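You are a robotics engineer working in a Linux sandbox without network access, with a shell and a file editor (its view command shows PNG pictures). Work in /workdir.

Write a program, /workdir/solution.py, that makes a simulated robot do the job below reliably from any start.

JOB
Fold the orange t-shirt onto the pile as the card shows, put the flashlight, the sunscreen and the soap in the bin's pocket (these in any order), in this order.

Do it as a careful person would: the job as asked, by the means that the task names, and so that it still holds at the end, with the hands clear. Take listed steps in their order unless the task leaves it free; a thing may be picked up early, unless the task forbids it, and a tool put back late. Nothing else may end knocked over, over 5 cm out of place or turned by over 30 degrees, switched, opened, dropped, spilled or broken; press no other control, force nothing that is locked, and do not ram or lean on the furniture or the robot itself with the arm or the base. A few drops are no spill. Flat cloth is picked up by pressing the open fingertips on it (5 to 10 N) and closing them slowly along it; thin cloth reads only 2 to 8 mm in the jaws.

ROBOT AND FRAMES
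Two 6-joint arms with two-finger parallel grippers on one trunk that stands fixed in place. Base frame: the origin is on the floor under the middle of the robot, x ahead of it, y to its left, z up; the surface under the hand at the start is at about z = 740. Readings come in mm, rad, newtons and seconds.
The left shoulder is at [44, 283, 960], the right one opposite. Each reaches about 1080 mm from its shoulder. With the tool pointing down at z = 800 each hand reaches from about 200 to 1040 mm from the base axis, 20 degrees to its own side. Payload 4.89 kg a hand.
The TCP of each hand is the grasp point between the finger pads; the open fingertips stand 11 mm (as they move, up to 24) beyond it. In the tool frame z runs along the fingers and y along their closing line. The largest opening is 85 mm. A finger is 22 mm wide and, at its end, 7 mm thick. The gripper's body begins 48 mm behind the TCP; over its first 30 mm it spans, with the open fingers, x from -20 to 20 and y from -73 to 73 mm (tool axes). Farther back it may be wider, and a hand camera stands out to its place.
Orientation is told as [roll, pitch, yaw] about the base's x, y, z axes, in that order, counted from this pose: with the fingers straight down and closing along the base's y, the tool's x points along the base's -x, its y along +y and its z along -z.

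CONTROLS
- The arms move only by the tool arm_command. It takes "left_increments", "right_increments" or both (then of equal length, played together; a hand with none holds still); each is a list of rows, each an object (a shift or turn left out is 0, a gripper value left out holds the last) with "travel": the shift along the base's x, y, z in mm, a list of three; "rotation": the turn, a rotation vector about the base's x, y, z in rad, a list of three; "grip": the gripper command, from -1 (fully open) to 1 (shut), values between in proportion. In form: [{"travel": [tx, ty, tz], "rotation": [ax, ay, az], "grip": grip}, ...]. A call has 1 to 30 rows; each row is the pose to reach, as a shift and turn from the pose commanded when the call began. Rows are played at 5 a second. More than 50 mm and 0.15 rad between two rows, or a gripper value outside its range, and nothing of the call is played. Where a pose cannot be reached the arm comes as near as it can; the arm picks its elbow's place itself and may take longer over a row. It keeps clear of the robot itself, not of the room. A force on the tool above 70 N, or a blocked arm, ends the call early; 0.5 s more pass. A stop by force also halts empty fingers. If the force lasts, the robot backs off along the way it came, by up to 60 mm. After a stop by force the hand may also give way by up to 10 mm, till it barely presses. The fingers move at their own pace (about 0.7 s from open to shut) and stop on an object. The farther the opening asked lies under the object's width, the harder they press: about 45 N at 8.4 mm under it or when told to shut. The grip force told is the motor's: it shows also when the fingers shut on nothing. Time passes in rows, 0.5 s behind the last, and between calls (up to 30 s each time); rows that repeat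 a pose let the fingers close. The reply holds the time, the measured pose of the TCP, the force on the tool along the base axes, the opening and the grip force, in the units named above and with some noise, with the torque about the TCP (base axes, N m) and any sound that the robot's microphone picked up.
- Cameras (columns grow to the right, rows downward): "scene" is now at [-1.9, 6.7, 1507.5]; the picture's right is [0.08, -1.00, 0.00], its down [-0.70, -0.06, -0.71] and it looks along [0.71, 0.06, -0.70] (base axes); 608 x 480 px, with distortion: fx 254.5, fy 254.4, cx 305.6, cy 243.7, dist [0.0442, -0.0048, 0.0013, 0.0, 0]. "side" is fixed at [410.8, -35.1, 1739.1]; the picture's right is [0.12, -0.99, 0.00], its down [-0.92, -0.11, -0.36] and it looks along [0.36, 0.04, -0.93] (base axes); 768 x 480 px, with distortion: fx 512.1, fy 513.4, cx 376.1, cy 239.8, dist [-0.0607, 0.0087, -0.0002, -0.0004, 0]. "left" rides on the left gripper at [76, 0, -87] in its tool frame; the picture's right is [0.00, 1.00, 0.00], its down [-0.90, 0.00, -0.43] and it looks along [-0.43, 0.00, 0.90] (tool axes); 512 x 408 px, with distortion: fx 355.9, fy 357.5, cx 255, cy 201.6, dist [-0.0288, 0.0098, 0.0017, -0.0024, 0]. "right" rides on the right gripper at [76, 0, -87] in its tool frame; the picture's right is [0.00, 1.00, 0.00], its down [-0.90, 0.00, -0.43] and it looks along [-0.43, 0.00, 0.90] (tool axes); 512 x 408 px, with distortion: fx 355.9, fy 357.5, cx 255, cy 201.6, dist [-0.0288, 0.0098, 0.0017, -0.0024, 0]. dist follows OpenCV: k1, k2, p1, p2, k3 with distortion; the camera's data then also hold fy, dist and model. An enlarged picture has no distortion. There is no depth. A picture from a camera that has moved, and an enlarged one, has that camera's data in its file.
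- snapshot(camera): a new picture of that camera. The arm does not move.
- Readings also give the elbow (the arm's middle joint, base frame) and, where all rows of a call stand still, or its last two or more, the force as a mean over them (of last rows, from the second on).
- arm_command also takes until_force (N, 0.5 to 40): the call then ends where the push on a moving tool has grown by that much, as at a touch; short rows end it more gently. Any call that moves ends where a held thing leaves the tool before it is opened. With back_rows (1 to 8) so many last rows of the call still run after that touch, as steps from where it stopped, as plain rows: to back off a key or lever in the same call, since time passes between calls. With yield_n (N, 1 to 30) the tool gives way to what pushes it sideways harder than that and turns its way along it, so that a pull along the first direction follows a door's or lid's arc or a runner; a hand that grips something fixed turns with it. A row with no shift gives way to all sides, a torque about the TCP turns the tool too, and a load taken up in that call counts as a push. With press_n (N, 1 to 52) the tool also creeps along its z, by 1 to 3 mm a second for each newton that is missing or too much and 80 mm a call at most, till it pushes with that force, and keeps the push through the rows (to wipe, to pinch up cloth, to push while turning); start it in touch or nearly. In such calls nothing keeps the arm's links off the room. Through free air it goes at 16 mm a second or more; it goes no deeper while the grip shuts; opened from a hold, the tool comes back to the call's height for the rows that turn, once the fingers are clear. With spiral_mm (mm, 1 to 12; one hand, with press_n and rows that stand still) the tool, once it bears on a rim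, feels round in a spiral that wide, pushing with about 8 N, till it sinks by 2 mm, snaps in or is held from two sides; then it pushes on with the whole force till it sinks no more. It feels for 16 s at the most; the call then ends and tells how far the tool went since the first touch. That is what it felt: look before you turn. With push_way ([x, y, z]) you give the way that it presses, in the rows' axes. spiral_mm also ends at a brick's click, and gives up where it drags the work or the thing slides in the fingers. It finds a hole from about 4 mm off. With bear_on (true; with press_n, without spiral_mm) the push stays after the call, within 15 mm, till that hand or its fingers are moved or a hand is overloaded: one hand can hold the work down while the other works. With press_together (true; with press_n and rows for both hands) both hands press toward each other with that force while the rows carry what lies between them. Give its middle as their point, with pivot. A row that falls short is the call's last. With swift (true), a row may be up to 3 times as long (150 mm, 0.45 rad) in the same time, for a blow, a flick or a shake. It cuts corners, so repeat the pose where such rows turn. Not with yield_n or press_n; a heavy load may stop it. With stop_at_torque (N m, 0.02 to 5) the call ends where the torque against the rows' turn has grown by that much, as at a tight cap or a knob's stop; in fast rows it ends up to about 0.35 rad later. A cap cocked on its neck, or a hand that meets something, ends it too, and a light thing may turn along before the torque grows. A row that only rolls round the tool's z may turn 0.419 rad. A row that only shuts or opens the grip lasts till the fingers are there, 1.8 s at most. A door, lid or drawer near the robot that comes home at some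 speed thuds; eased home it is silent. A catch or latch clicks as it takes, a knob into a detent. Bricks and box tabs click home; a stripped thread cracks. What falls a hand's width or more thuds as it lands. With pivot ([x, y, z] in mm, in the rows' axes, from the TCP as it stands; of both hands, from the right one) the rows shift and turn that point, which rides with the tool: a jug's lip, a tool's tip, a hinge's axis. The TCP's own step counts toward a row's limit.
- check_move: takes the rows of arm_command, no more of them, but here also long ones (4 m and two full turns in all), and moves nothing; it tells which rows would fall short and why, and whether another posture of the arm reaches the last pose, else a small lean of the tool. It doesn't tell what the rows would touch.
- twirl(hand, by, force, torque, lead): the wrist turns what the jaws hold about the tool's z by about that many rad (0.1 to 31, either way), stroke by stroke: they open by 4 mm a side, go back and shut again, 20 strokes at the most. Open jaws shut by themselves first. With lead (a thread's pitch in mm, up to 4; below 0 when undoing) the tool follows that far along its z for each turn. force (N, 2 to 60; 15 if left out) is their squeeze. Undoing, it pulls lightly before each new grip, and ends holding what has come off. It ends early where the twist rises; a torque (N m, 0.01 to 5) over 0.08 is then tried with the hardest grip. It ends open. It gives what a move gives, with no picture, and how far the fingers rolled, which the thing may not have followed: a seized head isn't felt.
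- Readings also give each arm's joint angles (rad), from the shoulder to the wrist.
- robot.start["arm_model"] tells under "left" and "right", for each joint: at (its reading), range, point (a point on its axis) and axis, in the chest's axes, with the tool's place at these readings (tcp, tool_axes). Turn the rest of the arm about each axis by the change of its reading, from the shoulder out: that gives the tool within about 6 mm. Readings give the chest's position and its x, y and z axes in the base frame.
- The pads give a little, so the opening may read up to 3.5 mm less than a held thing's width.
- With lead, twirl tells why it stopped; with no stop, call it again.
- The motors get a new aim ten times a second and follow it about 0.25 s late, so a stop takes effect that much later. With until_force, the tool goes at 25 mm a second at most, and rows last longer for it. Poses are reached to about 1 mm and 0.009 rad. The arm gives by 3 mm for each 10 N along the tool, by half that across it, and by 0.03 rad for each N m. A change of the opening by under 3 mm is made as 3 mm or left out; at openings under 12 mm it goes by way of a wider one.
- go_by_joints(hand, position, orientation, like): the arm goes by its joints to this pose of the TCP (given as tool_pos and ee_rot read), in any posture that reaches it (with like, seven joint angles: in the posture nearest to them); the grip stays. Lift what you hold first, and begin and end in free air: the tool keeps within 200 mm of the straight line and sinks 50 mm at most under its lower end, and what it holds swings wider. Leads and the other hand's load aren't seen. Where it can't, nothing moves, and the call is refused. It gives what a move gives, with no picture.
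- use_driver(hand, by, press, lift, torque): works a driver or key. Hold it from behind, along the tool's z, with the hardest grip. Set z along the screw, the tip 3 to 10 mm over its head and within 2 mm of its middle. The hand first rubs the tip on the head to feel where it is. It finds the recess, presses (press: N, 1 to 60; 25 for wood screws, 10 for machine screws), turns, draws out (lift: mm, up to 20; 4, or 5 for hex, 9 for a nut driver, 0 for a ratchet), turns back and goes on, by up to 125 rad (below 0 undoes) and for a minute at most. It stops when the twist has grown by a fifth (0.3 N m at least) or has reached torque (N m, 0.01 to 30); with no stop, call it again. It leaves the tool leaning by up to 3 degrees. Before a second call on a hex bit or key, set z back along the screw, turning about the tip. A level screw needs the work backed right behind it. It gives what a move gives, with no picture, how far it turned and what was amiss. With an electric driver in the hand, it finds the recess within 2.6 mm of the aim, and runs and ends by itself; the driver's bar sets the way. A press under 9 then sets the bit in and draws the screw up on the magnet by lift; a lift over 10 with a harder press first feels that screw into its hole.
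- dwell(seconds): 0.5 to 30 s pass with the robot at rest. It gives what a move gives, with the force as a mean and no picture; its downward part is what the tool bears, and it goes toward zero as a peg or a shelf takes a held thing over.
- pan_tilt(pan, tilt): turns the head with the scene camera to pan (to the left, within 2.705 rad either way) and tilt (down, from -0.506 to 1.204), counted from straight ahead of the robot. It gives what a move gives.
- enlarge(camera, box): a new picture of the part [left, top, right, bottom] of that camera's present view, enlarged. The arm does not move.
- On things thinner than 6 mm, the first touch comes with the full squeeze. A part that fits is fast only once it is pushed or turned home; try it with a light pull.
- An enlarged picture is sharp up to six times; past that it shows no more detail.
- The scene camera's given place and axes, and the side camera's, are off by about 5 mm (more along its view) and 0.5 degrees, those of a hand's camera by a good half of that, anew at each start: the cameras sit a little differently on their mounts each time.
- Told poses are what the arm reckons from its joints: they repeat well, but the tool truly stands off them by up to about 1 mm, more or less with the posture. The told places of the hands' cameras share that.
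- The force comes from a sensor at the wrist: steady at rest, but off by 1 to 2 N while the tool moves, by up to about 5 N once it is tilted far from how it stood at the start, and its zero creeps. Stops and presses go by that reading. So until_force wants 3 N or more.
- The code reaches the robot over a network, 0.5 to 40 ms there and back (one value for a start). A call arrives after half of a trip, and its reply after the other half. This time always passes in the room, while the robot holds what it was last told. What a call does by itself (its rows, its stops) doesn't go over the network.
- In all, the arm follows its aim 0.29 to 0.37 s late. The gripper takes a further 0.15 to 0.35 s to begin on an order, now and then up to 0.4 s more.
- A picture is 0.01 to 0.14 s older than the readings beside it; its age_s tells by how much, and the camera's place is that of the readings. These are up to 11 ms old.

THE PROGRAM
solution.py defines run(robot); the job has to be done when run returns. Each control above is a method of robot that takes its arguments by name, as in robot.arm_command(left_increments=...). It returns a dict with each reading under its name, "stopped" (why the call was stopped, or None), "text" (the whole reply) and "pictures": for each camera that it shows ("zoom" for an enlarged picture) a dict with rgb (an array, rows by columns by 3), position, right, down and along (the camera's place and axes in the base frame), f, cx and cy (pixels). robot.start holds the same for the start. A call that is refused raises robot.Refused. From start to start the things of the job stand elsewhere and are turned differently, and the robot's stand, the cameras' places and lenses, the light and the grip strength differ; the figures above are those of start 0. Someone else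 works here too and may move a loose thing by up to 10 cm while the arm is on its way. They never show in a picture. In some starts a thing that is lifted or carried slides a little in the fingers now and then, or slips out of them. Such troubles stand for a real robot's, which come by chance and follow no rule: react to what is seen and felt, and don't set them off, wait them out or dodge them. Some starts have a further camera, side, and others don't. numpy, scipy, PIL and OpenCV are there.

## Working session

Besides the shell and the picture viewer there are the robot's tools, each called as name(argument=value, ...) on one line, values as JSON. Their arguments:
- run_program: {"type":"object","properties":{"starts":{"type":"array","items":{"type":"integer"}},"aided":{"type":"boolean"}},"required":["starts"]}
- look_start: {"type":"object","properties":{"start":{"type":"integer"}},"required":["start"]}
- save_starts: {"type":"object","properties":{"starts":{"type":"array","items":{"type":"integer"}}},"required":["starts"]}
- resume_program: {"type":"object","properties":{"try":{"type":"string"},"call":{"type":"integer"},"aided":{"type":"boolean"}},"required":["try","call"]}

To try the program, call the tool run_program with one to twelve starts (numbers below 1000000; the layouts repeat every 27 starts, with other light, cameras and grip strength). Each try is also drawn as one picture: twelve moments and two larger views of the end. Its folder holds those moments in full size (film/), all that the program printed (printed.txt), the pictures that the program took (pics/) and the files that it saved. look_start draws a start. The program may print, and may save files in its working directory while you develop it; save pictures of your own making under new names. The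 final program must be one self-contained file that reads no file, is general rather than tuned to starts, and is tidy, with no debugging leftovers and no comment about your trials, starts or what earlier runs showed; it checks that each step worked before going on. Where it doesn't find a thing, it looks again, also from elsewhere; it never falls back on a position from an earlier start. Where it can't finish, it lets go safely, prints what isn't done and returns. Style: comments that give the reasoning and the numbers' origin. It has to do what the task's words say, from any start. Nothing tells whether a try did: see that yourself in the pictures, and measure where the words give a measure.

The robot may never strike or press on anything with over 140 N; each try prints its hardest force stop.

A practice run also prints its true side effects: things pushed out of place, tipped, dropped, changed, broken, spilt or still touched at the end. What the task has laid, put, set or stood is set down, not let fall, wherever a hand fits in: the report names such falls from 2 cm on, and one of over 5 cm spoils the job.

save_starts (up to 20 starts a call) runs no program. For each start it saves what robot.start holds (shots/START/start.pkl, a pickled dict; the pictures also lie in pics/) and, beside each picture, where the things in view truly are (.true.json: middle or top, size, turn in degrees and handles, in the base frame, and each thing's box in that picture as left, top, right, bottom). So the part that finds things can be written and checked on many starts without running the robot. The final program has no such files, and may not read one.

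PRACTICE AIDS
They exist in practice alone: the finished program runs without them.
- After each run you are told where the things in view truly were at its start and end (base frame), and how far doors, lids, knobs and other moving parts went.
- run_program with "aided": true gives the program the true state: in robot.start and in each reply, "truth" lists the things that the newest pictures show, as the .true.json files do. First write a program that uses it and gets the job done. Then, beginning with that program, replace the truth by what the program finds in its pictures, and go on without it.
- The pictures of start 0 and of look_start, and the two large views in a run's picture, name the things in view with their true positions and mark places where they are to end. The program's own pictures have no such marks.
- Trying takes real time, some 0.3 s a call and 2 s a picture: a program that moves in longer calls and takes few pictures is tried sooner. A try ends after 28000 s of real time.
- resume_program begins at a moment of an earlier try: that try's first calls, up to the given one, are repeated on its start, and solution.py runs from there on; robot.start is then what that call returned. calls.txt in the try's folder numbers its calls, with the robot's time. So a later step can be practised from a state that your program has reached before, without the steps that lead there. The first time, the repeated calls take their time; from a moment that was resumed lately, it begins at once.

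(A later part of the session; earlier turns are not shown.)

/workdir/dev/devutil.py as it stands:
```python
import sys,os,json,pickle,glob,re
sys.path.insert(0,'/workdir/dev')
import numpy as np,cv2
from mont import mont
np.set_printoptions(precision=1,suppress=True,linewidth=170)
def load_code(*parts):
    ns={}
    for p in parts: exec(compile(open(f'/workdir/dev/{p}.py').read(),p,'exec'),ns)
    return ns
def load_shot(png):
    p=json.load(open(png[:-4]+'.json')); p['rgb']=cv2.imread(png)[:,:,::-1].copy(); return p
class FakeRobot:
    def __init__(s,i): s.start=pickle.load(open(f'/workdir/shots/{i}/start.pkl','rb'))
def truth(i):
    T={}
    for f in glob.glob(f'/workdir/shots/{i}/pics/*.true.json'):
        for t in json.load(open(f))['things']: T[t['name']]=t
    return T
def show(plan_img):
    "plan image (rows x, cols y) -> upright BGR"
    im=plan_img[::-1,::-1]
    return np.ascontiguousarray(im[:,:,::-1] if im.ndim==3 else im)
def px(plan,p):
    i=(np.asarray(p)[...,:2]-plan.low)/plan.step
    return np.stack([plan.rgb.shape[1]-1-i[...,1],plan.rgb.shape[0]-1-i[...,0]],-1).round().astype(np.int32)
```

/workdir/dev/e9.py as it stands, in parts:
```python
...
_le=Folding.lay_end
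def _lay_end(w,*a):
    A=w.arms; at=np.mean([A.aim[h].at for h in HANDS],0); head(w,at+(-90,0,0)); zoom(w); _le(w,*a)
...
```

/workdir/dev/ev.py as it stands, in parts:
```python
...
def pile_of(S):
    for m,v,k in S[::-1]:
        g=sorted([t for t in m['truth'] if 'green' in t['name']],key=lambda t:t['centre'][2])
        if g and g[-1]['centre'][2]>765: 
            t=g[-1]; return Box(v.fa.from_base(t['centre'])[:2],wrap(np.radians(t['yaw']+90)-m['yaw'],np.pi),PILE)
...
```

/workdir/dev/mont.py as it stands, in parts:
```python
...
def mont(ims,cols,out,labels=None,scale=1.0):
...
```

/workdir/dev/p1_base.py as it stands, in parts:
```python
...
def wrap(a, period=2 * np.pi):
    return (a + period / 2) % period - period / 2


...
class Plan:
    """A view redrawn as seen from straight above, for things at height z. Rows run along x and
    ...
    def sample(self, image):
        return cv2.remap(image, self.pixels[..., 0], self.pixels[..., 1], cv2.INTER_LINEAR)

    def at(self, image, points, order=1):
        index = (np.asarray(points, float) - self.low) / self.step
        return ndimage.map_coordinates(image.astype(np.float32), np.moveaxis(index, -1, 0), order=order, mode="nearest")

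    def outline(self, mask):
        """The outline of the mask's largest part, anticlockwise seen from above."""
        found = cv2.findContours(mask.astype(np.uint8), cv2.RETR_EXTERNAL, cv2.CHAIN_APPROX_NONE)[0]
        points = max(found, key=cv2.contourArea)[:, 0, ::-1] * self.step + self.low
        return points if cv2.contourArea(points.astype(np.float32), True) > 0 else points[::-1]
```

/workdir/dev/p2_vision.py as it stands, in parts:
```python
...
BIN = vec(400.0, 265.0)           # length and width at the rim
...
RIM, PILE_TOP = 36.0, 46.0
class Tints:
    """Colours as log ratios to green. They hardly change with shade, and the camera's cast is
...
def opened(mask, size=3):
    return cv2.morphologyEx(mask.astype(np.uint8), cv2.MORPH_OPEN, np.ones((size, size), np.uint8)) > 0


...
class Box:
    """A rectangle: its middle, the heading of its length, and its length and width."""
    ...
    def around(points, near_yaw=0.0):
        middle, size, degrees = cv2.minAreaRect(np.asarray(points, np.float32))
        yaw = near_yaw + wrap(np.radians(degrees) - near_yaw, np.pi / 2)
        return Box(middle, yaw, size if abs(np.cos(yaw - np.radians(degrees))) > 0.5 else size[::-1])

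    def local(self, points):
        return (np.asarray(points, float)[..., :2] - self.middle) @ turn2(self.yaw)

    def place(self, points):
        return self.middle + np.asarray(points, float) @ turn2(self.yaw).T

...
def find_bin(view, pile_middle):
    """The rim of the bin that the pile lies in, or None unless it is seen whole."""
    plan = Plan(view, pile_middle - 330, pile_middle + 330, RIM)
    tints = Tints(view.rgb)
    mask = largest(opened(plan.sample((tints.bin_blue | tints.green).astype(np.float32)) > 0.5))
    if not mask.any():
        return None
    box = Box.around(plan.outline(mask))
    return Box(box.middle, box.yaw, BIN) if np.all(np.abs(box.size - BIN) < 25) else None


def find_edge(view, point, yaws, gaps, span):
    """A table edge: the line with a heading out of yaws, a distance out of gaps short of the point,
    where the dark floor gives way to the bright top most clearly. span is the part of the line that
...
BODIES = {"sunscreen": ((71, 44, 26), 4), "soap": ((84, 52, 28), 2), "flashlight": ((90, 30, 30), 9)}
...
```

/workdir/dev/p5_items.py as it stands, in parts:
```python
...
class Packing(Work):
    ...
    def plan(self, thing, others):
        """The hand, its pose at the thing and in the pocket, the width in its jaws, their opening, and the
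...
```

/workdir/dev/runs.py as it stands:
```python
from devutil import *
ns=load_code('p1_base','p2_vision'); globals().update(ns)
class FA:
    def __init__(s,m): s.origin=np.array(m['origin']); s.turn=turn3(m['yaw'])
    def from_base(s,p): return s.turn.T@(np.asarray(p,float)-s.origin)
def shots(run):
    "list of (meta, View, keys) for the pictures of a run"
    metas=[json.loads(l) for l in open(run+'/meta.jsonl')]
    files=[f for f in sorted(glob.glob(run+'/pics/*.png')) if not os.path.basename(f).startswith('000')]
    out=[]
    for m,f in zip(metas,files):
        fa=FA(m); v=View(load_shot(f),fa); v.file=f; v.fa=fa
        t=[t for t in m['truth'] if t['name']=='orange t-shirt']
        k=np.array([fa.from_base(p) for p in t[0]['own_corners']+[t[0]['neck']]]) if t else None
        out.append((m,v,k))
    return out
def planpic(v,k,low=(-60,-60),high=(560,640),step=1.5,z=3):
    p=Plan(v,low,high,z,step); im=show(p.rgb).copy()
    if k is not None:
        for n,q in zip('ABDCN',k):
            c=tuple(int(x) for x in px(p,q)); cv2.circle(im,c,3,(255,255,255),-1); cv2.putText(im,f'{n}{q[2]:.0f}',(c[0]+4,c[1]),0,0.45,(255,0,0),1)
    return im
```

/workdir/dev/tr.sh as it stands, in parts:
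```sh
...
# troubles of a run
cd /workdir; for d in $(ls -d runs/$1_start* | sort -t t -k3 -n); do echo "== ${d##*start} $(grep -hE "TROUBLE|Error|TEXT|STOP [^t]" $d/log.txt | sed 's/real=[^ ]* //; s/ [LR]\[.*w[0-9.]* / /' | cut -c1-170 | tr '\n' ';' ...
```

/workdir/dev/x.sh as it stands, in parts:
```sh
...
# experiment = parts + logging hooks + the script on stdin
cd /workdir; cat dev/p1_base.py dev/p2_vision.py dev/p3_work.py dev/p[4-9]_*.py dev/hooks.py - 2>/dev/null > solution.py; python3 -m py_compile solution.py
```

run_program(starts=[0,1,2,3,4,5,6,8,10,13,16,20], aided=true)

```text
start 0: the program ran to its end; ended at 64 s after 38 calls; force stops 0; side effects: none; picture: runs/019_start0/film.png
truly, at the start (base frame, mm): orange t-shirt middle [921.0, 360.0, 766.0], its own corners (two of the hem, then the upper outer ends) [[939.0, 356.0, 741.0], [899.0, 409.0, 741.0], [873.0, 443.0, 745.0], [995.0, 295.0, 741.0]], the middle of its top edge [908.0, 475.0, 741.0], 24% lying open; flashlight middle [763.0, -334.0, 755.0], turned -36.0 degrees; bin's pocket top [674.0, 46.0, 744.0], turned 170.0 degrees; sunscreen middle [883.0, -295.0, 787.0], turned -111.0 degrees; soap middle [758.0, -204.0, 754.0], turned -84.0 degrees
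truly, at the end (base frame, mm): orange t-shirt middle [921.0, 360.0, 766.0], its own corners (two of the hem, then the upper outer ends) [[939.0, 356.0, 741.0], [899.0, 409.0, 741.0], [873.0, 443.0, 745.0], [995.0, 295.0, 741.0]], the middle of its top edge [908.0, 475.0, 741.0], 24% lying open; flashlight middle [652.0, -19.0, 759.0], turned -42.0 degrees; bin's pocket top [671.0, 47.0, 744.0], turned 170.0 degrees; sunscreen middle [682.0, 152.0, 791.0], turned 170.0 degrees; soap middle [672.0, 88.0, 758.0], turned -11.0 degrees
left out []

start 1: the program ran to its end; ended at 65 s after 38 calls; force stops 0; side effects: none; picture: runs/019_start1/film.png
truly, at the start (base frame, mm): orange t-shirt middle [932.0, 203.0, 766.0], its own corners (two of the hem, then the upper outer ends) [[947.0, 192.0, 741.0], [929.0, 256.0, 741.0], [917.0, 296.0, 745.0], [977.0, 115.0, 741.0]], the middle of its top edge [961.0, 314.0, 741.0], 23% lying open; flashlight middle [922.0, -415.0, 755.0], turned 94.0 degrees; bin's pocket top [701.0, -131.0, 744.0], turned -177.0 degrees; sunscreen middle [907.0, -311.0, 787.0], turned -160.0 degrees; soap middle [736.0, -391.0, 754.0], turned -66.0 degrees; camp bin middle [849.0, -123.0, 758.0], turned -87.0 degrees; folded green t-shirt middle [902.0, -123.0, 775.0], turned -86.0 degrees; folded green t-shirt middle [903.0, -117.0, 754.0], turned -88.0 degrees
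truly, at the end (base frame, mm): orange t-shirt middle [932.0, 203.0, 766.0], its own corners (two of the hem, then the upper outer ends) [[947.0, 192.0, 741.0], [929.0, 256.0, 741.0], [917.0, 296.0, 745.0], [977.0, 115.0, 741.0]], the middle of its top edge [961.0, 314.0, 741.0], 23% lying open; flashlight middle [705.0, -189.0, 759.0], turned 16.0 degrees; bin's pocket top [701.0, -131.0, 744.0], turned -177.0 degrees; sunscreen middle [695.0, -25.0, 791.0], turned -177.0 degrees; soap middle [697.0, -88.0, 758.0], turned 3.0 degrees
left out []

start 2: the program ran to its end; ended at 70 s after 44 calls; force stops 0; side effects: none; picture: runs/019_start2/film.png
truly, at the start (base frame, mm): orange t-shirt middle [939.0, 279.0, 766.0], its own corners (two of the hem, then the upper outer ends) [[957.0, 277.0, 741.0], [912.0, 326.0, 741.0], [883.0, 356.0, 745.0], [1018.0, 221.0, 741.0]], the middle of its top edge [914.0, 392.0, 741.0], 24% lying open; flashlight middle [948.0, -303.0, 755.0], turned 61.0 degrees; bin's pocket top [724.0, -33.0, 744.0], turned 168.0 degrees; sunscreen middle [867.0, -358.0, 787.0], turned 44.0 degrees; soap middle [736.0, -376.0, 754.0], turned -57.0 degrees
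truly, at the end (base frame, mm): orange t-shirt middle [939.0, 279.0, 766.0], its own corners (two of the hem, then the upper outer ends) [[957.0, 277.0, 741.0], [912.0, 326.0, 741.0], [883.0, 356.0, 745.0], [1018.0, 221.0, 741.0]], the middle of its top edge [914.0, 392.0, 741.0], 24% lying open; flashlight middle [705.0, -94.0, 759.0], turned 129.0 degrees; bin's pocket top [722.0, -33.0, 744.0], turned 168.0 degrees; sunscreen middle [741.0, 66.0, 791.0], turned -12.0 degrees; soap middle [726.0, 3.0, 758.0], turned -12.0 degrees; camp bin middle [867.0, -63.0, 758.0], turned -102.0 degrees; folded green t-shirt middle [918.0, -77.0, 775.0], turned -101.0 degrees; folded green t-shirt middle [917.0, -78.0, 754.0], turned -103.0 degrees
left out []

start 3: the program ran to its end; ended at 64 s after 40 calls; force stops 0; side effects: none; picture: runs/019_start3/film.png
truly, at the start (base frame, mm): orange t-shirt middle [866.0, 328.0, 766.0], its own corners (two of the hem, then the upper outer ends) [[885.0, 325.0, 741.0], [840.0, 374.0, 741.0], [812.0, 405.0, 745.0], [946.0, 269.0, 741.0]], the middle of its top edge [843.0, 440.0, 741.0], 24% lying open; flashlight middle [803.0, -352.0, 755.0], turned -154.0 degrees; bin's pocket top [758.0, -52.0, 744.0], turned -174.0 degrees; sunscreen middle [719.0, -332.0, 787.0], turned 68.0 degrees; soap middle [850.0, -259.0, 754.0], turned 90.0 degrees
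truly, at the end (base frame, mm): orange t-shirt middle [866.0, 328.0, 766.0], its own corners (two of the hem, then the upper outer ends) [[885.0, 325.0, 741.0], [840.0, 374.0, 741.0], [812.0, 405.0, 745.0], [946.0, 269.0, 741.0]], the middle of its top edge [843.0, 440.0, 741.0], 24% lying open; flashlight middle [755.0, -119.0, 759.0], turned -6.0 degrees; bin's pocket top [754.0, -52.0, 744.0], turned -174.0 degrees; sunscreen middle [737.0, 48.0, 791.0], turned 6.0 degrees; soap middle [741.0, -15.0, 758.0], turned -174.0 degrees
left out []

start 4: the program ran to its end; ended at 94 s after 62 calls; force stops 0; side effects: none; picture: runs/019_start4/film.png
truly, at the start (base frame, mm): orange t-shirt middle [914.0, 257.0, 766.0], its own corners (two of the hem, then the upper outer ends) [[931.0, 249.0, 741.0], [902.0, 309.0, 741.0], [883.0, 347.0, 745.0], [974.0, 179.0, 741.0]], the middle of its top edge [923.0, 372.0, 741.0], 24% lying open; flashlight middle [942.0, -351.0, 755.0], turned 13.0 degrees; bin's pocket top [646.0, -109.0, 744.0], turned 179.0 degrees; sunscreen middle [734.0, -287.0, 787.0], turned -159.0 degrees; soap middle [717.0, -439.0, 754.0], turned 118.0 degrees
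truly, at the end (base frame, mm): orange t-shirt middle [914.0, 257.0, 766.0], its own corners (two of the hem, then the upper outer ends) [[931.0, 249.0, 741.0], [902.0, 309.0, 741.0], [883.0, 347.0, 745.0], [974.0, 179.0, 741.0]], the middle of its top edge [923.0, 372.0, 741.0], 24% lying open; flashlight middle [646.0, -177.0, 759.0], turned 12.0 degrees; bin's pocket top [646.0, -109.0, 744.0], turned 179.0 degrees; sunscreen middle [647.0, -11.0, 791.0], turned 179.0 degrees; soap middle [643.0, -78.0, 758.0], turned 178.0 degrees; camp bin middle [793.0, -111.0, 758.0], turned -91.0 degrees; folded green t-shirt middle [846.0, -115.0, 775.0], turned -90.0 degrees; folded green t-shirt middle [845.0, -113.0, 754.0], turned -92.0 degrees
the fingers met something beside the soap
left out []

start 5: the program ran to its end; ended at 61 s after 38 calls; force stops 0; side effects: none; picture: runs/019_start5/film.png
truly, at the start (base frame, mm): orange t-shirt middle [874.0, 290.0, 766.0], its own corners (two of the hem, then the upper outer ends) [[893.0, 289.0, 741.0], [843.0, 334.0, 741.0], [811.0, 362.0, 745.0], [959.0, 240.0, 741.0]], the middle of its top edge [839.0, 400.0, 741.0], 24% lying open; flashlight middle [634.0, -335.0, 755.0], turned -159.0 degrees; bin's pocket top [691.0, -151.0, 744.0], turned -176.0 degrees; sunscreen middle [819.0, -326.0, 787.0], turned 97.0 degrees; soap middle [738.0, -379.0, 754.0], turned 107.0 degrees
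truly, at the end (base frame, mm): orange t-shirt middle [874.0, 290.0, 766.0], its own corners (two of the hem, then the upper outer ends) [[893.0, 289.0, 741.0], [843.0, 334.0, 741.0], [811.0, 362.0, 745.0], [959.0, 240.0, 741.0]], the middle of its top edge [839.0, 400.0, 741.0], 24% lying open; flashlight middle [689.0, -222.0, 759.0], turned -163.0 degrees; bin's pocket top [689.0, -151.0, 744.0], turned -176.0 degrees; sunscreen middle [674.0, -53.0, 791.0], turned -176.0 degrees; soap middle [681.0, -118.0, 758.0], turned -176.0 degrees
left out []

start 6: the program ran to its end; ended at 76 s after 50 calls; force stops 0; side effects: none; picture: runs/019_start6/film.png
truly, at the start (base frame, mm): orange t-shirt middle [927.0, 268.0, 766.0], its own corners (two of the hem, then the upper outer ends) [[943.0, 258.0, 741.0], [919.0, 320.0, 741.0], [903.0, 360.0, 745.0], [980.0, 184.0, 741.0]], the middle of its top edge [945.0, 381.0, 741.0], 24% lying open; flashlight middle [882.0, -323.0, 755.0], turned 139.0 degrees; bin's pocket top [760.0, -98.0, 744.0], turned 176.0 degrees; sunscreen middle [668.0, -264.0, 787.0], turned -83.0 degrees; soap middle [739.0, -356.0, 754.0], turned -75.0 degrees
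truly, at the end (base frame, mm): orange t-shirt middle [927.0, 268.0, 766.0], its own corners (two of the hem, then the upper outer ends) [[943.0, 258.0, 741.0], [919.0, 320.0, 741.0], [903.0, 360.0, 745.0], [980.0, 184.0, 741.0]], the middle of its top edge [945.0, 381.0, 741.0], 24% lying open; flashlight middle [760.0, -158.0, 759.0], turned 22.0 degrees; bin's pocket top [760.0, -98.0, 744.0], turned 176.0 degrees; sunscreen middle [764.0, 2.0, 791.0], turned -4.0 degrees; soap middle [765.0, -66.0, 758.0], turned -4.0 degrees; camp bin middle [908.0, -107.0, 758.0], turned -94.0 degrees; folded green t-shirt middle [961.0, -113.0, 775.0], turned -92.0 degrees; folded green t-shirt middle [959.0, -113.0, 754.0], turned -95.0 degrees
left out []

start 8: the program ran to its end; ended at 63 s after 38 calls; force stops 0; side effects: none; picture: runs/019_start8/film.png
truly, at the start (base frame, mm): orange t-shirt middle [885.0, 403.0, 766.0], its own corners (two of the hem, then the upper outer ends) [[904.0, 402.0, 741.0], [855.0, 447.0, 741.0], [823.0, 476.0, 745.0], [969.0, 352.0, 741.0]], the middle of its top edge [852.0, 513.0, 741.0], 24% lying open; flashlight middle [946.0, -243.0, 755.0], turned -180.0 degrees; bin's pocket top [679.0, -4.0, 744.0], turned -167.0 degrees; sunscreen middle [626.0, -225.0, 787.0], turned -163.0 degrees; soap middle [750.0, -221.0, 754.0], turned 92.0 degrees
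truly, at the end (base frame, mm): orange t-shirt middle [885.0, 403.0, 766.0], its own corners (two of the hem, then the upper outer ends) [[904.0, 402.0, 741.0], [855.0, 447.0, 741.0], [823.0, 476.0, 745.0], [969.0, 352.0, 741.0]], the middle of its top edge [852.0, 513.0, 741.0], 24% lying open; flashlight middle [693.0, -59.0, 759.0], turned 39.0 degrees; bin's pocket top [679.0, -4.0, 744.0], turned -167.0 degrees; sunscreen middle [652.0, 96.0, 791.0], turned -167.0 degrees; soap middle [671.0, 33.0, 758.0], turned -167.0 degrees
left out []

start 10: the program ran to its end; ended at 77 s after 46 calls; force stops 0; side effects: none; picture: runs/019_start10/film.png
truly, at the start (base frame, mm): orange t-shirt middle [806.0, -307.0, 766.0], its own corners (two of the hem, then the upper outer ends) [[814.0, -324.0, 741.0], [830.0, -259.0, 741.0], [840.0, -218.0, 745.0], [802.0, -406.0, 741.0]], the middle of its top edge [886.0, -225.0, 741.0], 24% lying open; flashlight middle [354.0, -862.0, 755.0], turned -144.0 degrees; bin's pocket top [367.0, -562.0, 744.0], turned 140.0 degrees; sunscreen middle [208.0, -665.0, 787.0], turned -150.0 degrees; soap middle [277.0, -755.0, 754.0], turned -141.0 degrees
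truly, at the end (base frame, mm): orange t-shirt middle [806.0, -307.0, 766.0], its own corners (two of the hem, then the upper outer ends) [[814.0, -324.0, 741.0], [830.0, -259.0, 741.0], [840.0, -218.0, 745.0], [802.0, -406.0, 741.0]], the middle of its top edge [886.0, -225.0, 741.0], 24% lying open; flashlight middle [317.0, -604.0, 759.0], turned 147.0 degrees; bin's pocket top [366.0, -561.0, 744.0], turned 140.0 degrees; sunscreen middle [428.0, -478.0, 791.0], turned 138.0 degrees; soap middle [389.0, -523.0, 758.0], turned -41.0 degrees
the soap is not in the fingers
left out []

start 13: the program ran to its end; ended at 66 s after 40 calls; force stops 0; side effects: none; picture: runs/019_start13/film.png
truly, at the start (base frame, mm): orange t-shirt middle [912.0, 389.0, 766.0], its own corners (two of the hem, then the upper outer ends) [[929.0, 382.0, 741.0], [898.0, 441.0, 741.0], [877.0, 478.0, 745.0], [975.0, 313.0, 741.0]], the middle of its top edge [916.0, 504.0, 741.0], 24% lying open; flashlight middle [872.0, -213.0, 755.0], turned -107.0 degrees; bin's pocket top [662.0, 42.0, 744.0], turned -172.0 degrees; sunscreen middle [642.0, -298.0, 787.0], turned -52.0 degrees; soap middle [693.0, -187.0, 754.0], turned 94.0 degrees; camp bin middle [808.0, 62.0, 758.0], turned -82.0 degrees
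truly, at the end (base frame, mm): orange t-shirt middle [912.0, 389.0, 766.0], its own corners (two of the hem, then the upper outer ends) [[929.0, 382.0, 741.0], [898.0, 441.0, 741.0], [877.0, 478.0, 745.0], [975.0, 313.0, 741.0]], the middle of its top edge [916.0, 504.0, 741.0], 24% lying open; flashlight middle [660.0, -31.0, 759.0], turned -9.0 degrees; bin's pocket top [658.0, 41.0, 744.0], turned -172.0 degrees; sunscreen middle [638.0, 138.0, 791.0], turned 8.0 degrees; soap middle [645.0, 71.0, 758.0], turned -172.0 degrees
left out []

start 16: the program ran to its end; ended at 85 s after 62 calls; force stops 0; side effects: none; picture: runs/019_start16/film.png
truly, at the start (base frame, mm): orange t-shirt middle [826.0, 431.0, 766.0], its own corners (two of the hem, then the upper outer ends) [[844.0, 431.0, 741.0], [793.0, 473.0, 741.0], [760.0, 499.0, 745.0], [913.0, 385.0, 741.0]], the middle of its top edge [785.0, 539.0, 741.0], 24% lying open; flashlight middle [892.0, -199.0, 755.0], turned 125.0 degrees; bin's pocket top [690.0, 19.0, 744.0], turned 178.0 degrees; sunscreen middle [722.0, -340.0, 787.0], turned -163.0 degrees; soap middle [779.0, -228.0, 754.0], turned -113.0 degrees; camp bin middle [838.0, 14.0, 758.0], turned -92.0 degrees
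truly, at the end (base frame, mm): orange t-shirt middle [826.0, 431.0, 766.0], its own corners (two of the hem, then the upper outer ends) [[844.0, 431.0, 741.0], [793.0, 473.0, 741.0], [760.0, 499.0, 745.0], [913.0, 385.0, 741.0]], the middle of its top edge [785.0, 539.0, 741.0], 24% lying open; flashlight middle [687.0, -41.0, 759.0], turned 24.0 degrees; bin's pocket top [690.0, 19.0, 744.0], turned 178.0 degrees; sunscreen middle [693.0, 122.0, 791.0], turned 178.0 degrees; soap middle [691.0, 57.0, 758.0], turned -2.0 degrees; camp bin middle [838.0, 14.0, 758.0], turned -92.0 degrees; folded green t-shirt middle [891.0, 9.0, 775.0], turned -91.0 degrees; folded green t-shirt middle [889.0, 11.0, 754.0], turned -93.0 degrees
the fingers met something beside the soap
left out []

start 20: the program ran to its end; ended at 63 s after 38 calls; force stops 0; side effects: none; picture: runs/019_start20/film.png
truly, at the start (base frame, mm): orange t-shirt middle [802.0, 281.0, 766.0], its own corners (two of the hem, then the upper outer ends) [[819.0, 273.0, 741.0], [790.0, 333.0, 741.0], [770.0, 371.0, 745.0], [863.0, 203.0, 741.0]], the middle of its top edge [810.0, 396.0, 741.0], 24% lying open; flashlight middle [798.0, -392.0, 755.0], turned -97.0 degrees; bin's pocket top [687.0, -140.0, 744.0], turned -165.0 degrees; sunscreen middle [958.0, -384.0, 787.0], turned 20.0 degrees; soap middle [661.0, -392.0, 754.0], turned 121.0 degrees
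truly, at the end (base frame, mm): orange t-shirt middle [802.0, 281.0, 766.0], its own corners (two of the hem, then the upper outer ends) [[819.0, 273.0, 741.0], [790.0, 333.0, 741.0], [770.0, 371.0, 745.0], [863.0, 203.0, 741.0]], the middle of its top edge [810.0, 396.0, 741.0], 24% lying open; flashlight middle [706.0, -207.0, 759.0], turned -11.0 degrees; bin's pocket top [687.0, -140.0, 744.0], turned -165.0 degrees; sunscreen middle [659.0, -41.0, 791.0], turned 15.0 degrees; soap middle [676.0, -106.0, 758.0], turned -166.0 degrees
left out []
```

```bash
cd /workdir; for s in 4 10 16; do echo "== $s"; grep -vE "TRUTH|box|thing .* None|snap" runs/019_start$s/log.txt | sed 's/real=[^ ]* //; s/np.float64//g; s/array//g' | awk '/plan soap/{c++} c>=3' | grep -vE "plan (sun|fla)|thing (sun|fla)" | head -24 | cut -c1-190; done
```

```text
== 4
  plan soap ('right', ([ 149.6, -460.7,    9. ]), 0.47, ([-0., -0.]), ([  78. , -100.8,   13. ]), 1.55, ((52.0), (80.0), (4.999999999999972)))
  plan soap ('right', ([ 149.6, -460.7,    9. ]), 0.47, ([-0., -0.]), ([  78. , -100.8,   13. ]), 1.55, ((52.0), (80.0), (4.999999999999972)))
[34] arm_ travel<travel<put_away t=55.9 R[ 150. -461.  104.] y0.5 l0.00 F[0.7 0.6 0.5] w80.1
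  thing soap (([ 151.1, -462.2]), 27, 28, (0.91)) (([ 151.5, -460. ,   14. ]), 118.0, 0)
  plan soap ('right', ([ 151.1, -462.2,    9. ]), 0.47, ([-0., -0.]), ([  78. , -100.8,   13. ]), 1.55, ((52.0), (80.0), (4.999999999999972)))
[36] arm_ put_away<pack<main t=57.4 R[ 151. -462.   43.] y0.5 l0.00 F[-0.2  0.8  0.2] w80.1
[37] arm_ put_away<pack<main t=59.5 R[ 151. -462.   17.] y0.5 l0.01 F[-0.5  0.1  1.3] w80.4 STOP touch
[38] arm_ travel<travel<look t=61.5 R[  59. -290.  493.] y-0.0 l0.05 F[0.6 0.5 0.2] w85.2
  thing soap (([ 123. , -420.1]), 30, 28, (0.91)) (([ 121.5, -417.1,   14. ]), 119.0, 0)
[40] arm_ travel<travel<look t=64.1 R[ 210. -429.  373.] y0.0 l0.05 F[ 0.4  0.3 -0.1] w85.2
  thing soap (([ 138.7, -416. ]), 72, 84, (0.65)) (([ 121.5, -417.1,   14. ]), 119.0, 0)
[42] arm_ travel<travel<look t=65.9 R[  14. -457.  373.] y0.5 l0.06 F[ 1.  -0.1  0.5] w85.2
  thing soap (([ 124.2, -419.6]), 27, 28, (0.9)) (([ 121.5, -417.1,   14. ]), 119.0, 0)
[44] arm_ travel<travel<look t=68.0 R[  55. -199.  313.] y0.0 l0.06 F[0.7 0.7 0.7] w85.2
  thing soap (([ 120.2, -418.4]), 27, 28, (0.92)) (([ 121.5, -417.1,   14. ]), 119.0, 0)
  plan soap ('right', ([ 120.2, -418.4,    9. ]), 0.47, ([-0., -0.]), ([  77.4, -100.7,   13. ]), 1.54, ((52.0), (80.0), (4.999999999999999)))
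  plan soap ('right', ([ 120.2, -418.4,    9. ]), 0.47, ([-0., -0.]), ([  77.4, -100.7,   13. ]), 1.54, ((52.0), (80.0), (4.999999999999999)))
[46] arm_ travel<travel<put_away t=70.5 R[ 120. -418.  103.] y0.5 l0.00 F[0.1 0.9 0.3] w80.4
  thing soap (([ 122. , -419.1]), 30, 28, (0.91)) (([ 121.5, -417.1,   14. ]), 119.0, 0)
  plan soap ('right', ([ 122. , -419.1,    9. ]), 0.52, ([-0., -0.]), ([  77.4, -100.7,   13. ]), 1.54, ((52.0), (80.0), (4.999999999999999)))
[48] arm_ put_away<pack<main t=71.9 R[ 122. -418.   42.] y0.5 l0.00 F[0.5 1.2 0.3] w80.4
[49] arm_ put_away<pack<main t=73.9 R[ 122. -418.    8.] y0.5 l0.00 F[0.4 0.2 0.5] w80.4
[50] arm_ put_away<pack<main t=75.4 R[ 122. -418.    8.] y0.5 l0.00 F[0.7 0.2 0.8] w52.5
[51] arm_ bring<put_away<pack t=78.7 R[ 77. -99.  60.] y1.5 l0.00 F[ 0.4  0.1 -1. ] w52.5
== 10
  plan soap ('right', ([ 162.6, -356.4,   12. ]), -0.16, ([0. , 0.1]), ([  81.8, -123.5,   16. ]), 1.65, ((52.0), (80.0), (3.6844789885342095)))
  plan soap ('right', ([ 162.6, -356.4,   12. ]), -0.16, ([0. , 0.1]), ([  81.8, -123.5,   16. ]), 1.65, ((52.0), (80.0), (3.6844789885342095)))
[28] arm_ travel<travel<put_away t=48.6 R[ 162. -355.  107.] y-0.2 l0.10 F[-0.4  0.8  0.2] w80.4
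  thing soap (([ 163.7, -356.4]), 174, 28, (0.93)) (([ 166. , -361.8,   14. ]), -141.0, 0)
  plan soap ('right', ([ 163.9, -355.2,   12. ]), -0.1, ([0. , 0.1]), ([  81.8, -123.5,   16. ]), 1.65, ((52.0), (80.0), (3.684478988534238)))
[30] arm_ put_away<pack<main t=50.2 R[ 163. -355.   43.] y-0.1 l0.10 F[0.1 0.4 0.5] w80.4
[31] arm_ put_away<pack<main t=52.1 R[ 163. -355.   12.] y-0.1 l0.10 F[-0.1  0.1  0.4] w80.4
[32] arm_ put_away<pack<main t=53.5 R[ 163. -355.   12.] y-0.1 l0.10 F[0.1 0.1 0.7] w40.3
[33] arm_ pack<main t=54.8 R[ 163. -355.   12.] y-0.1 l0.10 F[0.3 0.  0.7] w52.5
[34] arm_ travel<travel<look t=56.7 R[  58. -289.  493.] y-0.0 l0.06 F[-0.4  0.3 -0.1] w85.3
  thing soap (([ 219.8, -427.1]), 165, 28, (0.89)) (([ 224. , -431.1,   14. ]), -150.0, 0)
  plan soap ('right', ([ 220.1, -425.9,   12. ]), -0.26, ([0. , 0.1]), ([  81.7, -122.6,   16. ]), 1.65, ((52.0), (80.0), (3.684478988534181)))
  plan soap ('right', ([ 220.1, -425.9,   12. ]), -0.26, ([0. , 0.1]), ([  81.7, -122.6,   16. ]), 1.65, ((52.0), (80.0), (3.684478988534181)))
[36] arm_ travel<travel<put_away t=59.4 R[ 219. -426.  107.] y-0.3 l0.10 F[-0.4  0.2  0.1] w80.4
  thing soap (([ 222.1, -426.6]), 165, 28, (0.93)) (([ 224. , -431.1,   14. ]), -150.0, 0)
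  plan soap ('right', ([ 222.4, -425.5,   12. ]), -0.26, ([0. , 0.1]), ([  81.7, -122.6,   16. ]), 1.65, ((52.0), (80.0), (3.684478988534181)))
[38] arm_ put_away<pack<main t=60.8 R[ 222. -425.   43.] y-0.3 l0.10 F[-0.7 -0.   0.4] w80.4
[39] arm_ put_away<pack<main t=62.8 R[ 222. -425.   12.] y-0.3 l0.10 F[-0.3  0.4 -0.5] w80.4
[40] arm_ put_away<pack<main t=64.0 R[ 222. -425.   12.] y-0.3 l0.10 F[-0.8  0.5  0.4] w52.7
[41] arm_ bring<put_away<pack t=68.9 R[  81. -122.   64.] y1.6 l0.10 F[ 0.  -0.6 -0.8] w52.1
[42] arm_ put_away<pack<main t=71.6 R[  82. -122.   20.] y1.6 l0.09 F[0.6 1.1 1.4] w52.1 STOP touch
[43] arm_ put_away<pack<main t=72.9 R[  82. -122.   20.] y1.6 l0.09 F[1.4 0.1 0.2] w60.9
[44] arm_ put_away<pack<main t=74.7 R[  81. -122.  115.] y1.6 l0.10 F[ 0.8  0.4 -0.5] w61.1
[45] arm_ travel<travel<look t=76.8 R[  58. -290.  494.] y0.0 l0.06 F[-0.7  0.7 -0.2] w85.3
== 16
  plan soap ('right', ([ 206.8, -380.8,    9. ]), -0.42, ([-0.,  0.]), ([119.5, -97.3,  13. ]), 1.54, ((52.0), (80.0), (4.999999999999995)))
  plan soap ('right', ([ 206.8, -380.8,    9. ]), -0.42, ([-0.,  0.]), ([119.5, -97.3,  13. ]), 1.54, ((52.0), (80.0), (4.999999999999995)))
[34] arm_ travel<travel<put_away t=50.6 R[ 207. -381.  104.] y-0.4 l0.00 F[0.3 0.1 0.5] w80.3
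  thing soap (([ 208. , -381.7]), 156, 28, (0.96)) (([ 207.2, -382.5,   14. ]), -113.0, 0)
  plan soap ('right', ([ 208. , -381.7,    9. ]), -0.42, ([-0.,  0.]), ([119.5, -97.3,  13. ]), 1.54, ((52.0), (80.0), (4.999999999999995)))
[36] arm_ put_away<pack<main t=51.9 R[ 208. -382.   43.] y-0.4 l0.00 F[0.5 0.5 0. ] w80.3
[37] arm_ put_away<pack<main t=53.9 R[ 208. -382.   17.] y-0.4 l0.00 F[0.9 0.1 1.5] w80.3 STOP touch
[38] arm_ travel<travel<look t=55.7 R[  58. -290.  494.] y-0.0 l0.06 F[0.6 0.3 0.6] w85.0
  thing soap (([ 237.4, -432.8]), 159, 28, (0.9)) (([ 236.1, -431.6,   14. ]), -112.0, 0)
[40] arm_ travel<travel<look t=57.5 R[ 209. -430.  374.] y0.0 l0.06 F[0.4 0.5 0.8] w85.0
  thing soap (([ 236.5, -431.6]), 159, 28, (0.95)) (([ 236.1, -431.6,   14. ]), -112.0, 0)
[42] arm_ travel<travel<look t=59.2 R[  14. -458.  373.] y0.5 l0.06 F[1.3 0.3 0.2] w85.0
  thing soap (([ 238.2, -430.4]), 159, 28, (0.89)) (([ 236.1, -431.6,   14. ]), -112.0, 0)
[44] arm_ travel<travel<look t=61.0 R[  54. -200.  313.] y-0.0 l0.06 F[ 0.8 -0.1 -0.1] w85.0
  thing soap (([ 238.4, -435.4]), 156, 28, (0.91)) (([ 236.1, -431.6,   14. ]), -112.0, 0)
  plan soap ('right', ([ 236.5, -431.6,    9. ]), -0.37, ([-0.,  0.]), ([119.9, -96.9,  13. ]), 1.53, ((52.0), (80.0), (4.999999999999989)))
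  plan soap ('right', ([ 236.5, -431.6,    9. ]), -0.37, ([-0.,  0.]), ([119.9, -96.9,  13. ]), 1.53, ((52.0), (80.0), (4.999999999999989)))
[46] arm_ travel<travel<put_away t=63.4 R[ 236. -432.  104.] y-0.4 l0.00 F[ 0.2 -0.   0.3] w80.3
  thing soap (([ 237.3, -431. ]), 159, 28, (0.95)) (([ 236.1, -431.6,   14. ]), -112.0, 0)
  plan soap ('right', ([ 237.3, -431. ,    9. ]), -0.37, ([-0.,  0.]), ([119.9, -96.9,  13. ]), 1.53, ((52.0), (80.0), (4.999999999999989)))
[48] arm_ put_away<pack<main t=64.7 R[ 237. -431.   42.] y-0.4 l0.01 F[ 0.3  0.6 -0.3] w80.3
[49] arm_ put_away<pack<main t=66.7 R[ 237. -431.    9.] y-0.4 l0.00 F[0.6 0.6 0.1] w80.3
[50] arm_ put_away<pack<main t=68.1 R[ 237. -431.    9.] y-0.4 l0.00 F[1.1 0.2 0.5] w52.3
[51] arm_ bring<put_away<pack t=72.7 R[119. -96.  61.] y1.5 l0.00 F[ 0.9  0.6 -0.8] w51.9
```

```bash
cd /workdir/dev; cat > it5.py <<'E'
from runs import *
import sys
for s in eval(sys.argv[2]):
    S=shots(f'/workdir/runs/{sys.argv[1]}_start{s}'); o=[]
    T=truth(s%27); p=T["bin's pocket"]; m,v,k=S[-1]; fa=v.fa
    pk=Box(fa.from_base(p['top'])[:2],wrap(np.radians(p['yaw'])-m['yaw'],np.pi))
    for m,v,k in S[2:]:
        if 'find_things' in m['who']:
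            b=find_bin(v,pk.place((201,0))); o.append(None if b is None else (pk.local(b.place((-148,0))).round().astype(int).tolist(),round(np.degrees(b.yaw-pk.yaw),1)))
    t=[t for t in S[-1][0]['truth']]
    print(s,o[:2],'cam',S[2][1].position.round(),{x['name'][:3]:pk.local(fa.from_base(x['centre'])).round().astype(int).tolist() for x in t if x['name'] in BODIES})
E
python3 it5.py 019 "[0,1,2,3,4,5,6,8,10,13,16,20]"
```

```text
0 [([-7, 2], np.float64(-0.0)), ([-7, 2], np.float64(0.1))] cam [ -25. -289.  598.] {'fla': [-10, -68], 'sun': [-11, 106], 'soa': [-9, 41]}
1 [([-2, 3], np.float64(0.0)), ([-1, 4], np.float64(-0.1))] cam [ -24. -290.  598.] {'fla': [1, -58], 'sun': [0, 106], 'soa': [-2, 43]}
2 [([-5, -4], np.float64(-0.2)), ([-4, -3], np.float64(-0.0))] cam [ -24. -291.  599.] {'fla': [-6, -64], 'sun': [-4, 100], 'soa': [-6, 36]}
3 [([-8, -1], np.float64(-0.0)), ([-8, -1], np.float64(0.3))] cam [ -24. -290.  599.] {'fla': [-10, -66], 'sun': [-10, 102], 'soa': [-13, 39]}
4 [([0, -6], np.float64(-0.6)), ([0, -6], np.float64(-0.8))] cam [ -25. -290.  598.] {'fla': [1, -68], 'sun': [-1, 98], 'soa': [-4, 31]}
5 [([-5, -3], np.float64(0.3)), ([-4, -3], np.float64(0.2))] cam [ -26. -291.  599.] {'fla': [-7, -71], 'sun': [-10, 99], 'soa': [-8, 34]}
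6 [([3, -3], np.float64(0.3)), ([3, -3], np.float64(0.4))] cam [ -25. -293.  599.] {'fla': [4, -60], 'sun': [-3, 100], 'soa': [3, 32]}
8 [([1, 1], np.float64(-0.1)), ([0, 0], np.float64(-0.1))] cam [ -24. -290.  599.] {'fla': [1, -57], 'sun': [-4, 104], 'soa': [1, 38]}
10 [([-7, 2], np.float64(-0.5)), ([-7, 2], np.float64(-0.5))] cam [ -24. -288.  599.] {'fla': [-11, -64], 'sun': [-7, 104], 'soa': [-8, 44]}
13 [([-8, -5], np.float64(-0.5)), ([-8, -6], np.float64(-0.2))] cam [ -22. -291.  600.] {'fla': [-12, -72], 'sun': [-10, 98], 'soa': [-13, 31]}
16 [([-2, 0], np.float64(0.3)), ([-2, 1], np.float64(0.0))] cam [ -25. -291.  599.] {'fla': [-1, -60], 'sun': [-1, 103], 'soa': [0, 38]}
20 [([-2, 0], np.float64(-0.2)), ([-1, -1], np.float64(-0.0))] cam [ -24. -291.  599.] {'fla': [1, -70], 'sun': [-1, 103], 'soa': [-2, 36]}
```

```bash
cd /workdir/dev; python3 - <<'E'
s=open('p2_vision.py').read()
s=s.replace('''    box = Box.around(plan.outline(mask))
    return Box(box.middle, box.yaw, BIN) if np.all(np.abs(box.size - BIN) < 25) else None
''','''    box = Box.around(plan.outline(mask))
    # On a side that faces the camera, the outline is the wall's foot and not its rim.
    camera, sides = box.local(view.position), np.outer((-1, 1), box.size / 2)
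    sides += ((camera - sides) * sides > 0) * (sides - camera) * RIM / (view.position[2] - RIM)
    return Box(box.place(sides.mean(0)), box.yaw, BIN) if np.all(np.abs(sides[1] - sides[0] - BIN) < 25) else None
''')
open('p2_vision.py','w').write(s)
E
python3 it5.py 019 "[0,1,2,3,4,5,6,8,10,13,16,20]" | sed 's/np.float64//g' | cut -c1-50 | paste - -; cat st.py | head -20; python3 st.py 018 "[14,7,17,1,13,3]"
```

```text
0 [([-6, 3], (-0.0)), ([-5, 3], (0.1))] cam [ -25.	1 [([0, 3], (0.0)), ([1, 4], (-0.1))] cam [ -24. -
2 [([-3, -2], (-0.2)), ([-3, -2], (-0.0))] cam [ -	3 [([-5, -1], (-0.0)), ([-4, -1], (0.3))] cam [ -2
4 [([2, -5], (-0.6)), ([2, -5], (-0.8))] cam [ -25	5 [([-1, -3], (0.3)), ([-1, -3], (0.2))] cam [ -26
6 [([6, -2], (0.3)), ([6, -2], (0.4))] cam [ -25. 	8 [([4, 1], (-0.1)), ([3, 0], (-0.1))] cam [ -24. 
10 [([-5, 2], (-0.5)), ([-5, 2], (-0.5))] cam [ -2	13 [([-6, -5], (-0.5)), ([-6, -6], (-0.2))] cam [ 
16 [([0, 1], (0.3)), ([1, 1], (0.0))] cam [ -25. -	20 [([2, 0], (-0.2)), ([3, -1], (-0.0))] cam [ -24
import sys
from runs import *
def st(run,starts,cols=12,step=2.0):
    rows=[[],[],[]]
    for s in starts:
        S=shots(f'/workdir/runs/{run}_start{s}')
        sp=[x for x in S if x[0]['who'][2]=='spread']; fs=[x for x in S if x[0]['who'][2]=='fold_sides']
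        for r,x in zip(rows,(sp[-1:],fs[:1],fs[-1:])):
            lo,hi=((-30,0),(490,520)) if r is rows[0] else ((-30,-10),(490,400)) if r is rows[1] else ((-30,-10),(490,270))
            r.append((planpic(x[0][1],x[0][2],lo,hi,step,5),f"{s} n{x[0][0]['n']}") if x else (np.zeros((int(520/step),int(np.ceil((hi[1]-lo[1])/step)),3),np.uint8),str(s)))
    ims=[np.hstack([a[0],b[0],c[0]]) for a,b,c in zip(*rows)]
    mont(ims,3 if len(ims)>8 else 2,'/workdir/view/a.png',[a[1]+' '+b[1]+' '+c[1] for a,b,c in zip(*rows)],1.0)
if __name__=='__main__': st(sys.argv[1],*[eval(a) for a in sys.argv[2:]])
```

View /workdir/view/a.png

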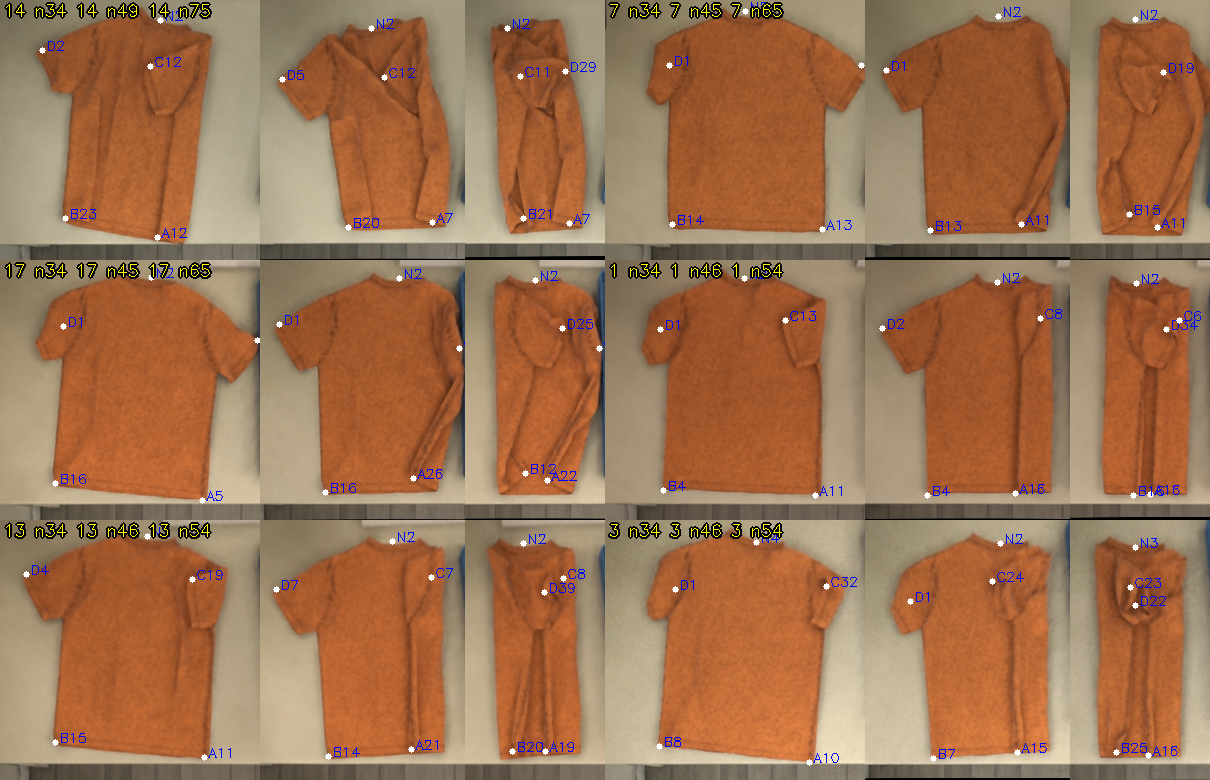

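```bash
cd /workdir/dev; cat > hd.py <<'E'
from ev import *
np.set_printoptions(precision=1)
def near_edge(view,pile,colour,z):
    plan=Plan(view,pile.middle-220,pile.middle+220,z,1.0)
    mask=opened(plan.sample(getattr(Tints(view.rgb),colour).astype(np.float32))>0.5,5)
    along,across=np.arange(-190,0.),np.arange(-60,61,10.)
    hit=plan.at(mask,pile.place(np.stack(np.meshgrid(along,across),-1)),0)>0
    return along[hit.argmax(1)]
ims=[];lab=[]
for s in (0,2,3,4,5,8,9,13):
    S=shots(f'/workdir/runs/018_start{s}'); m,v,k=[x for x in S if '_lay_end' in x[0]['who']][-1]
    pile=pile_of(S[:[q[0]['n'] for q in S].index(m['n'])+1])
    o=[t for t in m['truth'] if 'orange' in t['name']][0]; c=sorted(pile.local([v.fa.from_base(p) for p in o['corners']]).round().astype(int).tolist())
    g=near_edge(v,pile,'green',4); f=near_edge(v,pile,'orange',46)
    print(s,'true',c[:2],'green',np.median(g),'fold',np.median(f),'diff',np.median(f-g),'true diff',(c[0][0]+c[1][0])/2+114.5,f[[0,6,12]],g[[0,6,12]],'hands',pile.local(np.mean(list(m['hands'].values()),0)))
    ims.append(cv2.resize(v.rgb[:,:,::-1],(400,370))); lab.append(str(s))
mont(ims,4,'/workdir/view/a.png',lab,1.0)
E
python3 hd.py; grep -h "body" ../runs/01[78]_start*/log.txt | wc -l; for d in ../runs/018_start*; do echo "${d##*start}: $(grep -B1 -A0 "body" $d/log.txt | grep -E "body|TRUTH" | sed -n 3,4p | sed 's/TRUTH.*\]\] /open /; s/body//' | tr '\n' ' ')"; done
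```

```text
0 true [[-103, -84], [-99, 89]] green -107.0 fold -91.0 diff 17.0 true diff 13.5 [-94. -91. -89.] [-107. -108.  -99.] hands [48.9  1.1]
2 true [[-84, 89], [-82, -80]] green -113.0 fold -78.0 diff 36.0 true diff 31.5 [-77. -77. -80.] [-114. -114. -108.] hands [45.6  0.6]
3 true [[-74, 86], [-59, -81]] green -129.0 fold -82.0 diff 47.0 true diff 48.0 [-68. -82. -82.] [-125. -128. -125.] hands [49.   0.3]
4 true [[-91, -84], [-86, 82]] green -113.0 fold -82.0 diff 33.0 true diff 26.0 [-77. -82. -83.] [-111. -115. -110.] hands [53.7 -4.8]
5 true [[-82, -81], [-71, 89]] green -102.0 fold -63.0 diff 37.0 true diff 38.0 [-61. -65. -62.] [-101. -102.  -94.] hands [52.7 -6.1]
8 true [[-92, 80], [-74, -83]] green -112.0 fold -78.0 diff 34.0 true diff 31.5 [-72. -80. -77.] [-112. -114. -108.] hands [48.9 -7.5]
9 true [[-101, -89], [-99, 84]] green -93.0 fold -74.0 diff 19.0 true diff 14.5 [-77. -74. -72.] [-92. -92. -86.] hands [45.7 -2. ]
13 true [[-99, 89], [-83, -82]] green -105.0 fold -81.0 diff 24.0 true diff 23.5 [-74. -80. -84.] [-105. -106. -100.] hands [42.7 -0.7]
73
0:    open 0.93 23.0    [ 26.7 244.4] -0.04 fit15 1.00 fit30 1.00 kept 1.00 print False area 141276.0 
1:    open 0.9 23.0    [ 24.7 246.8] -0.03 fit15 1.00 fit30 1.00 kept 1.00 print False area 135896.0 
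13:    open 0.91 30.0    [ 23.8 260. ] -0.08 fit15 1.00 fit30 1.00 kept 1.00 print False area 138340.0 
14:    open 0.77 33.0    [ 25.6 299. ] -0.19 fit15 0.73 fit30 0.77 kept 1.00 print False area 118788.0 
17:    open 0.95 25.0    [ 22.5 261.7] -0.09 fit15 1.00 fit30 1.00 kept 1.00 print False area 142936.0 
2:    open 0.92 30.0    [ 27.9 242.5] -0.01 fit15 1.00 fit30 1.00 kept 1.00 print False area 137112.0 
3:    open 0.9 35.0    [ 21.3 261. ] -0.11 fit15 1.00 fit30 1.00 kept 1.00 print False area 140408.0 
4:    open 0.91 25.0    [ 23.2 243.4] -0.02 fit15 1.00 fit30 1.00 kept 1.00 print False area 138052.0 
5:    open 0.89 33.0    [ 23.4 265.4] -0.13 fit15 0.98 fit30 1.00 kept 0.95 print False area 137600.0 
7:    open 0.96 22.0    [ 27.7 237.8] -0.02 fit15 1.00 fit30 1.00 kept 1.00 print False area 143360.0 
8:    open 0.88 31.0    [ 26.2 244.6] -0.06 fit15 1.00 fit30 1.00 kept 1.00 print False area 131920.0 
9:    open 0.91 22.0    [ 26.2 252.6] -0.05 fit15 1.00 fit30 1.00 kept 1.00 print False area 135620.0 
```

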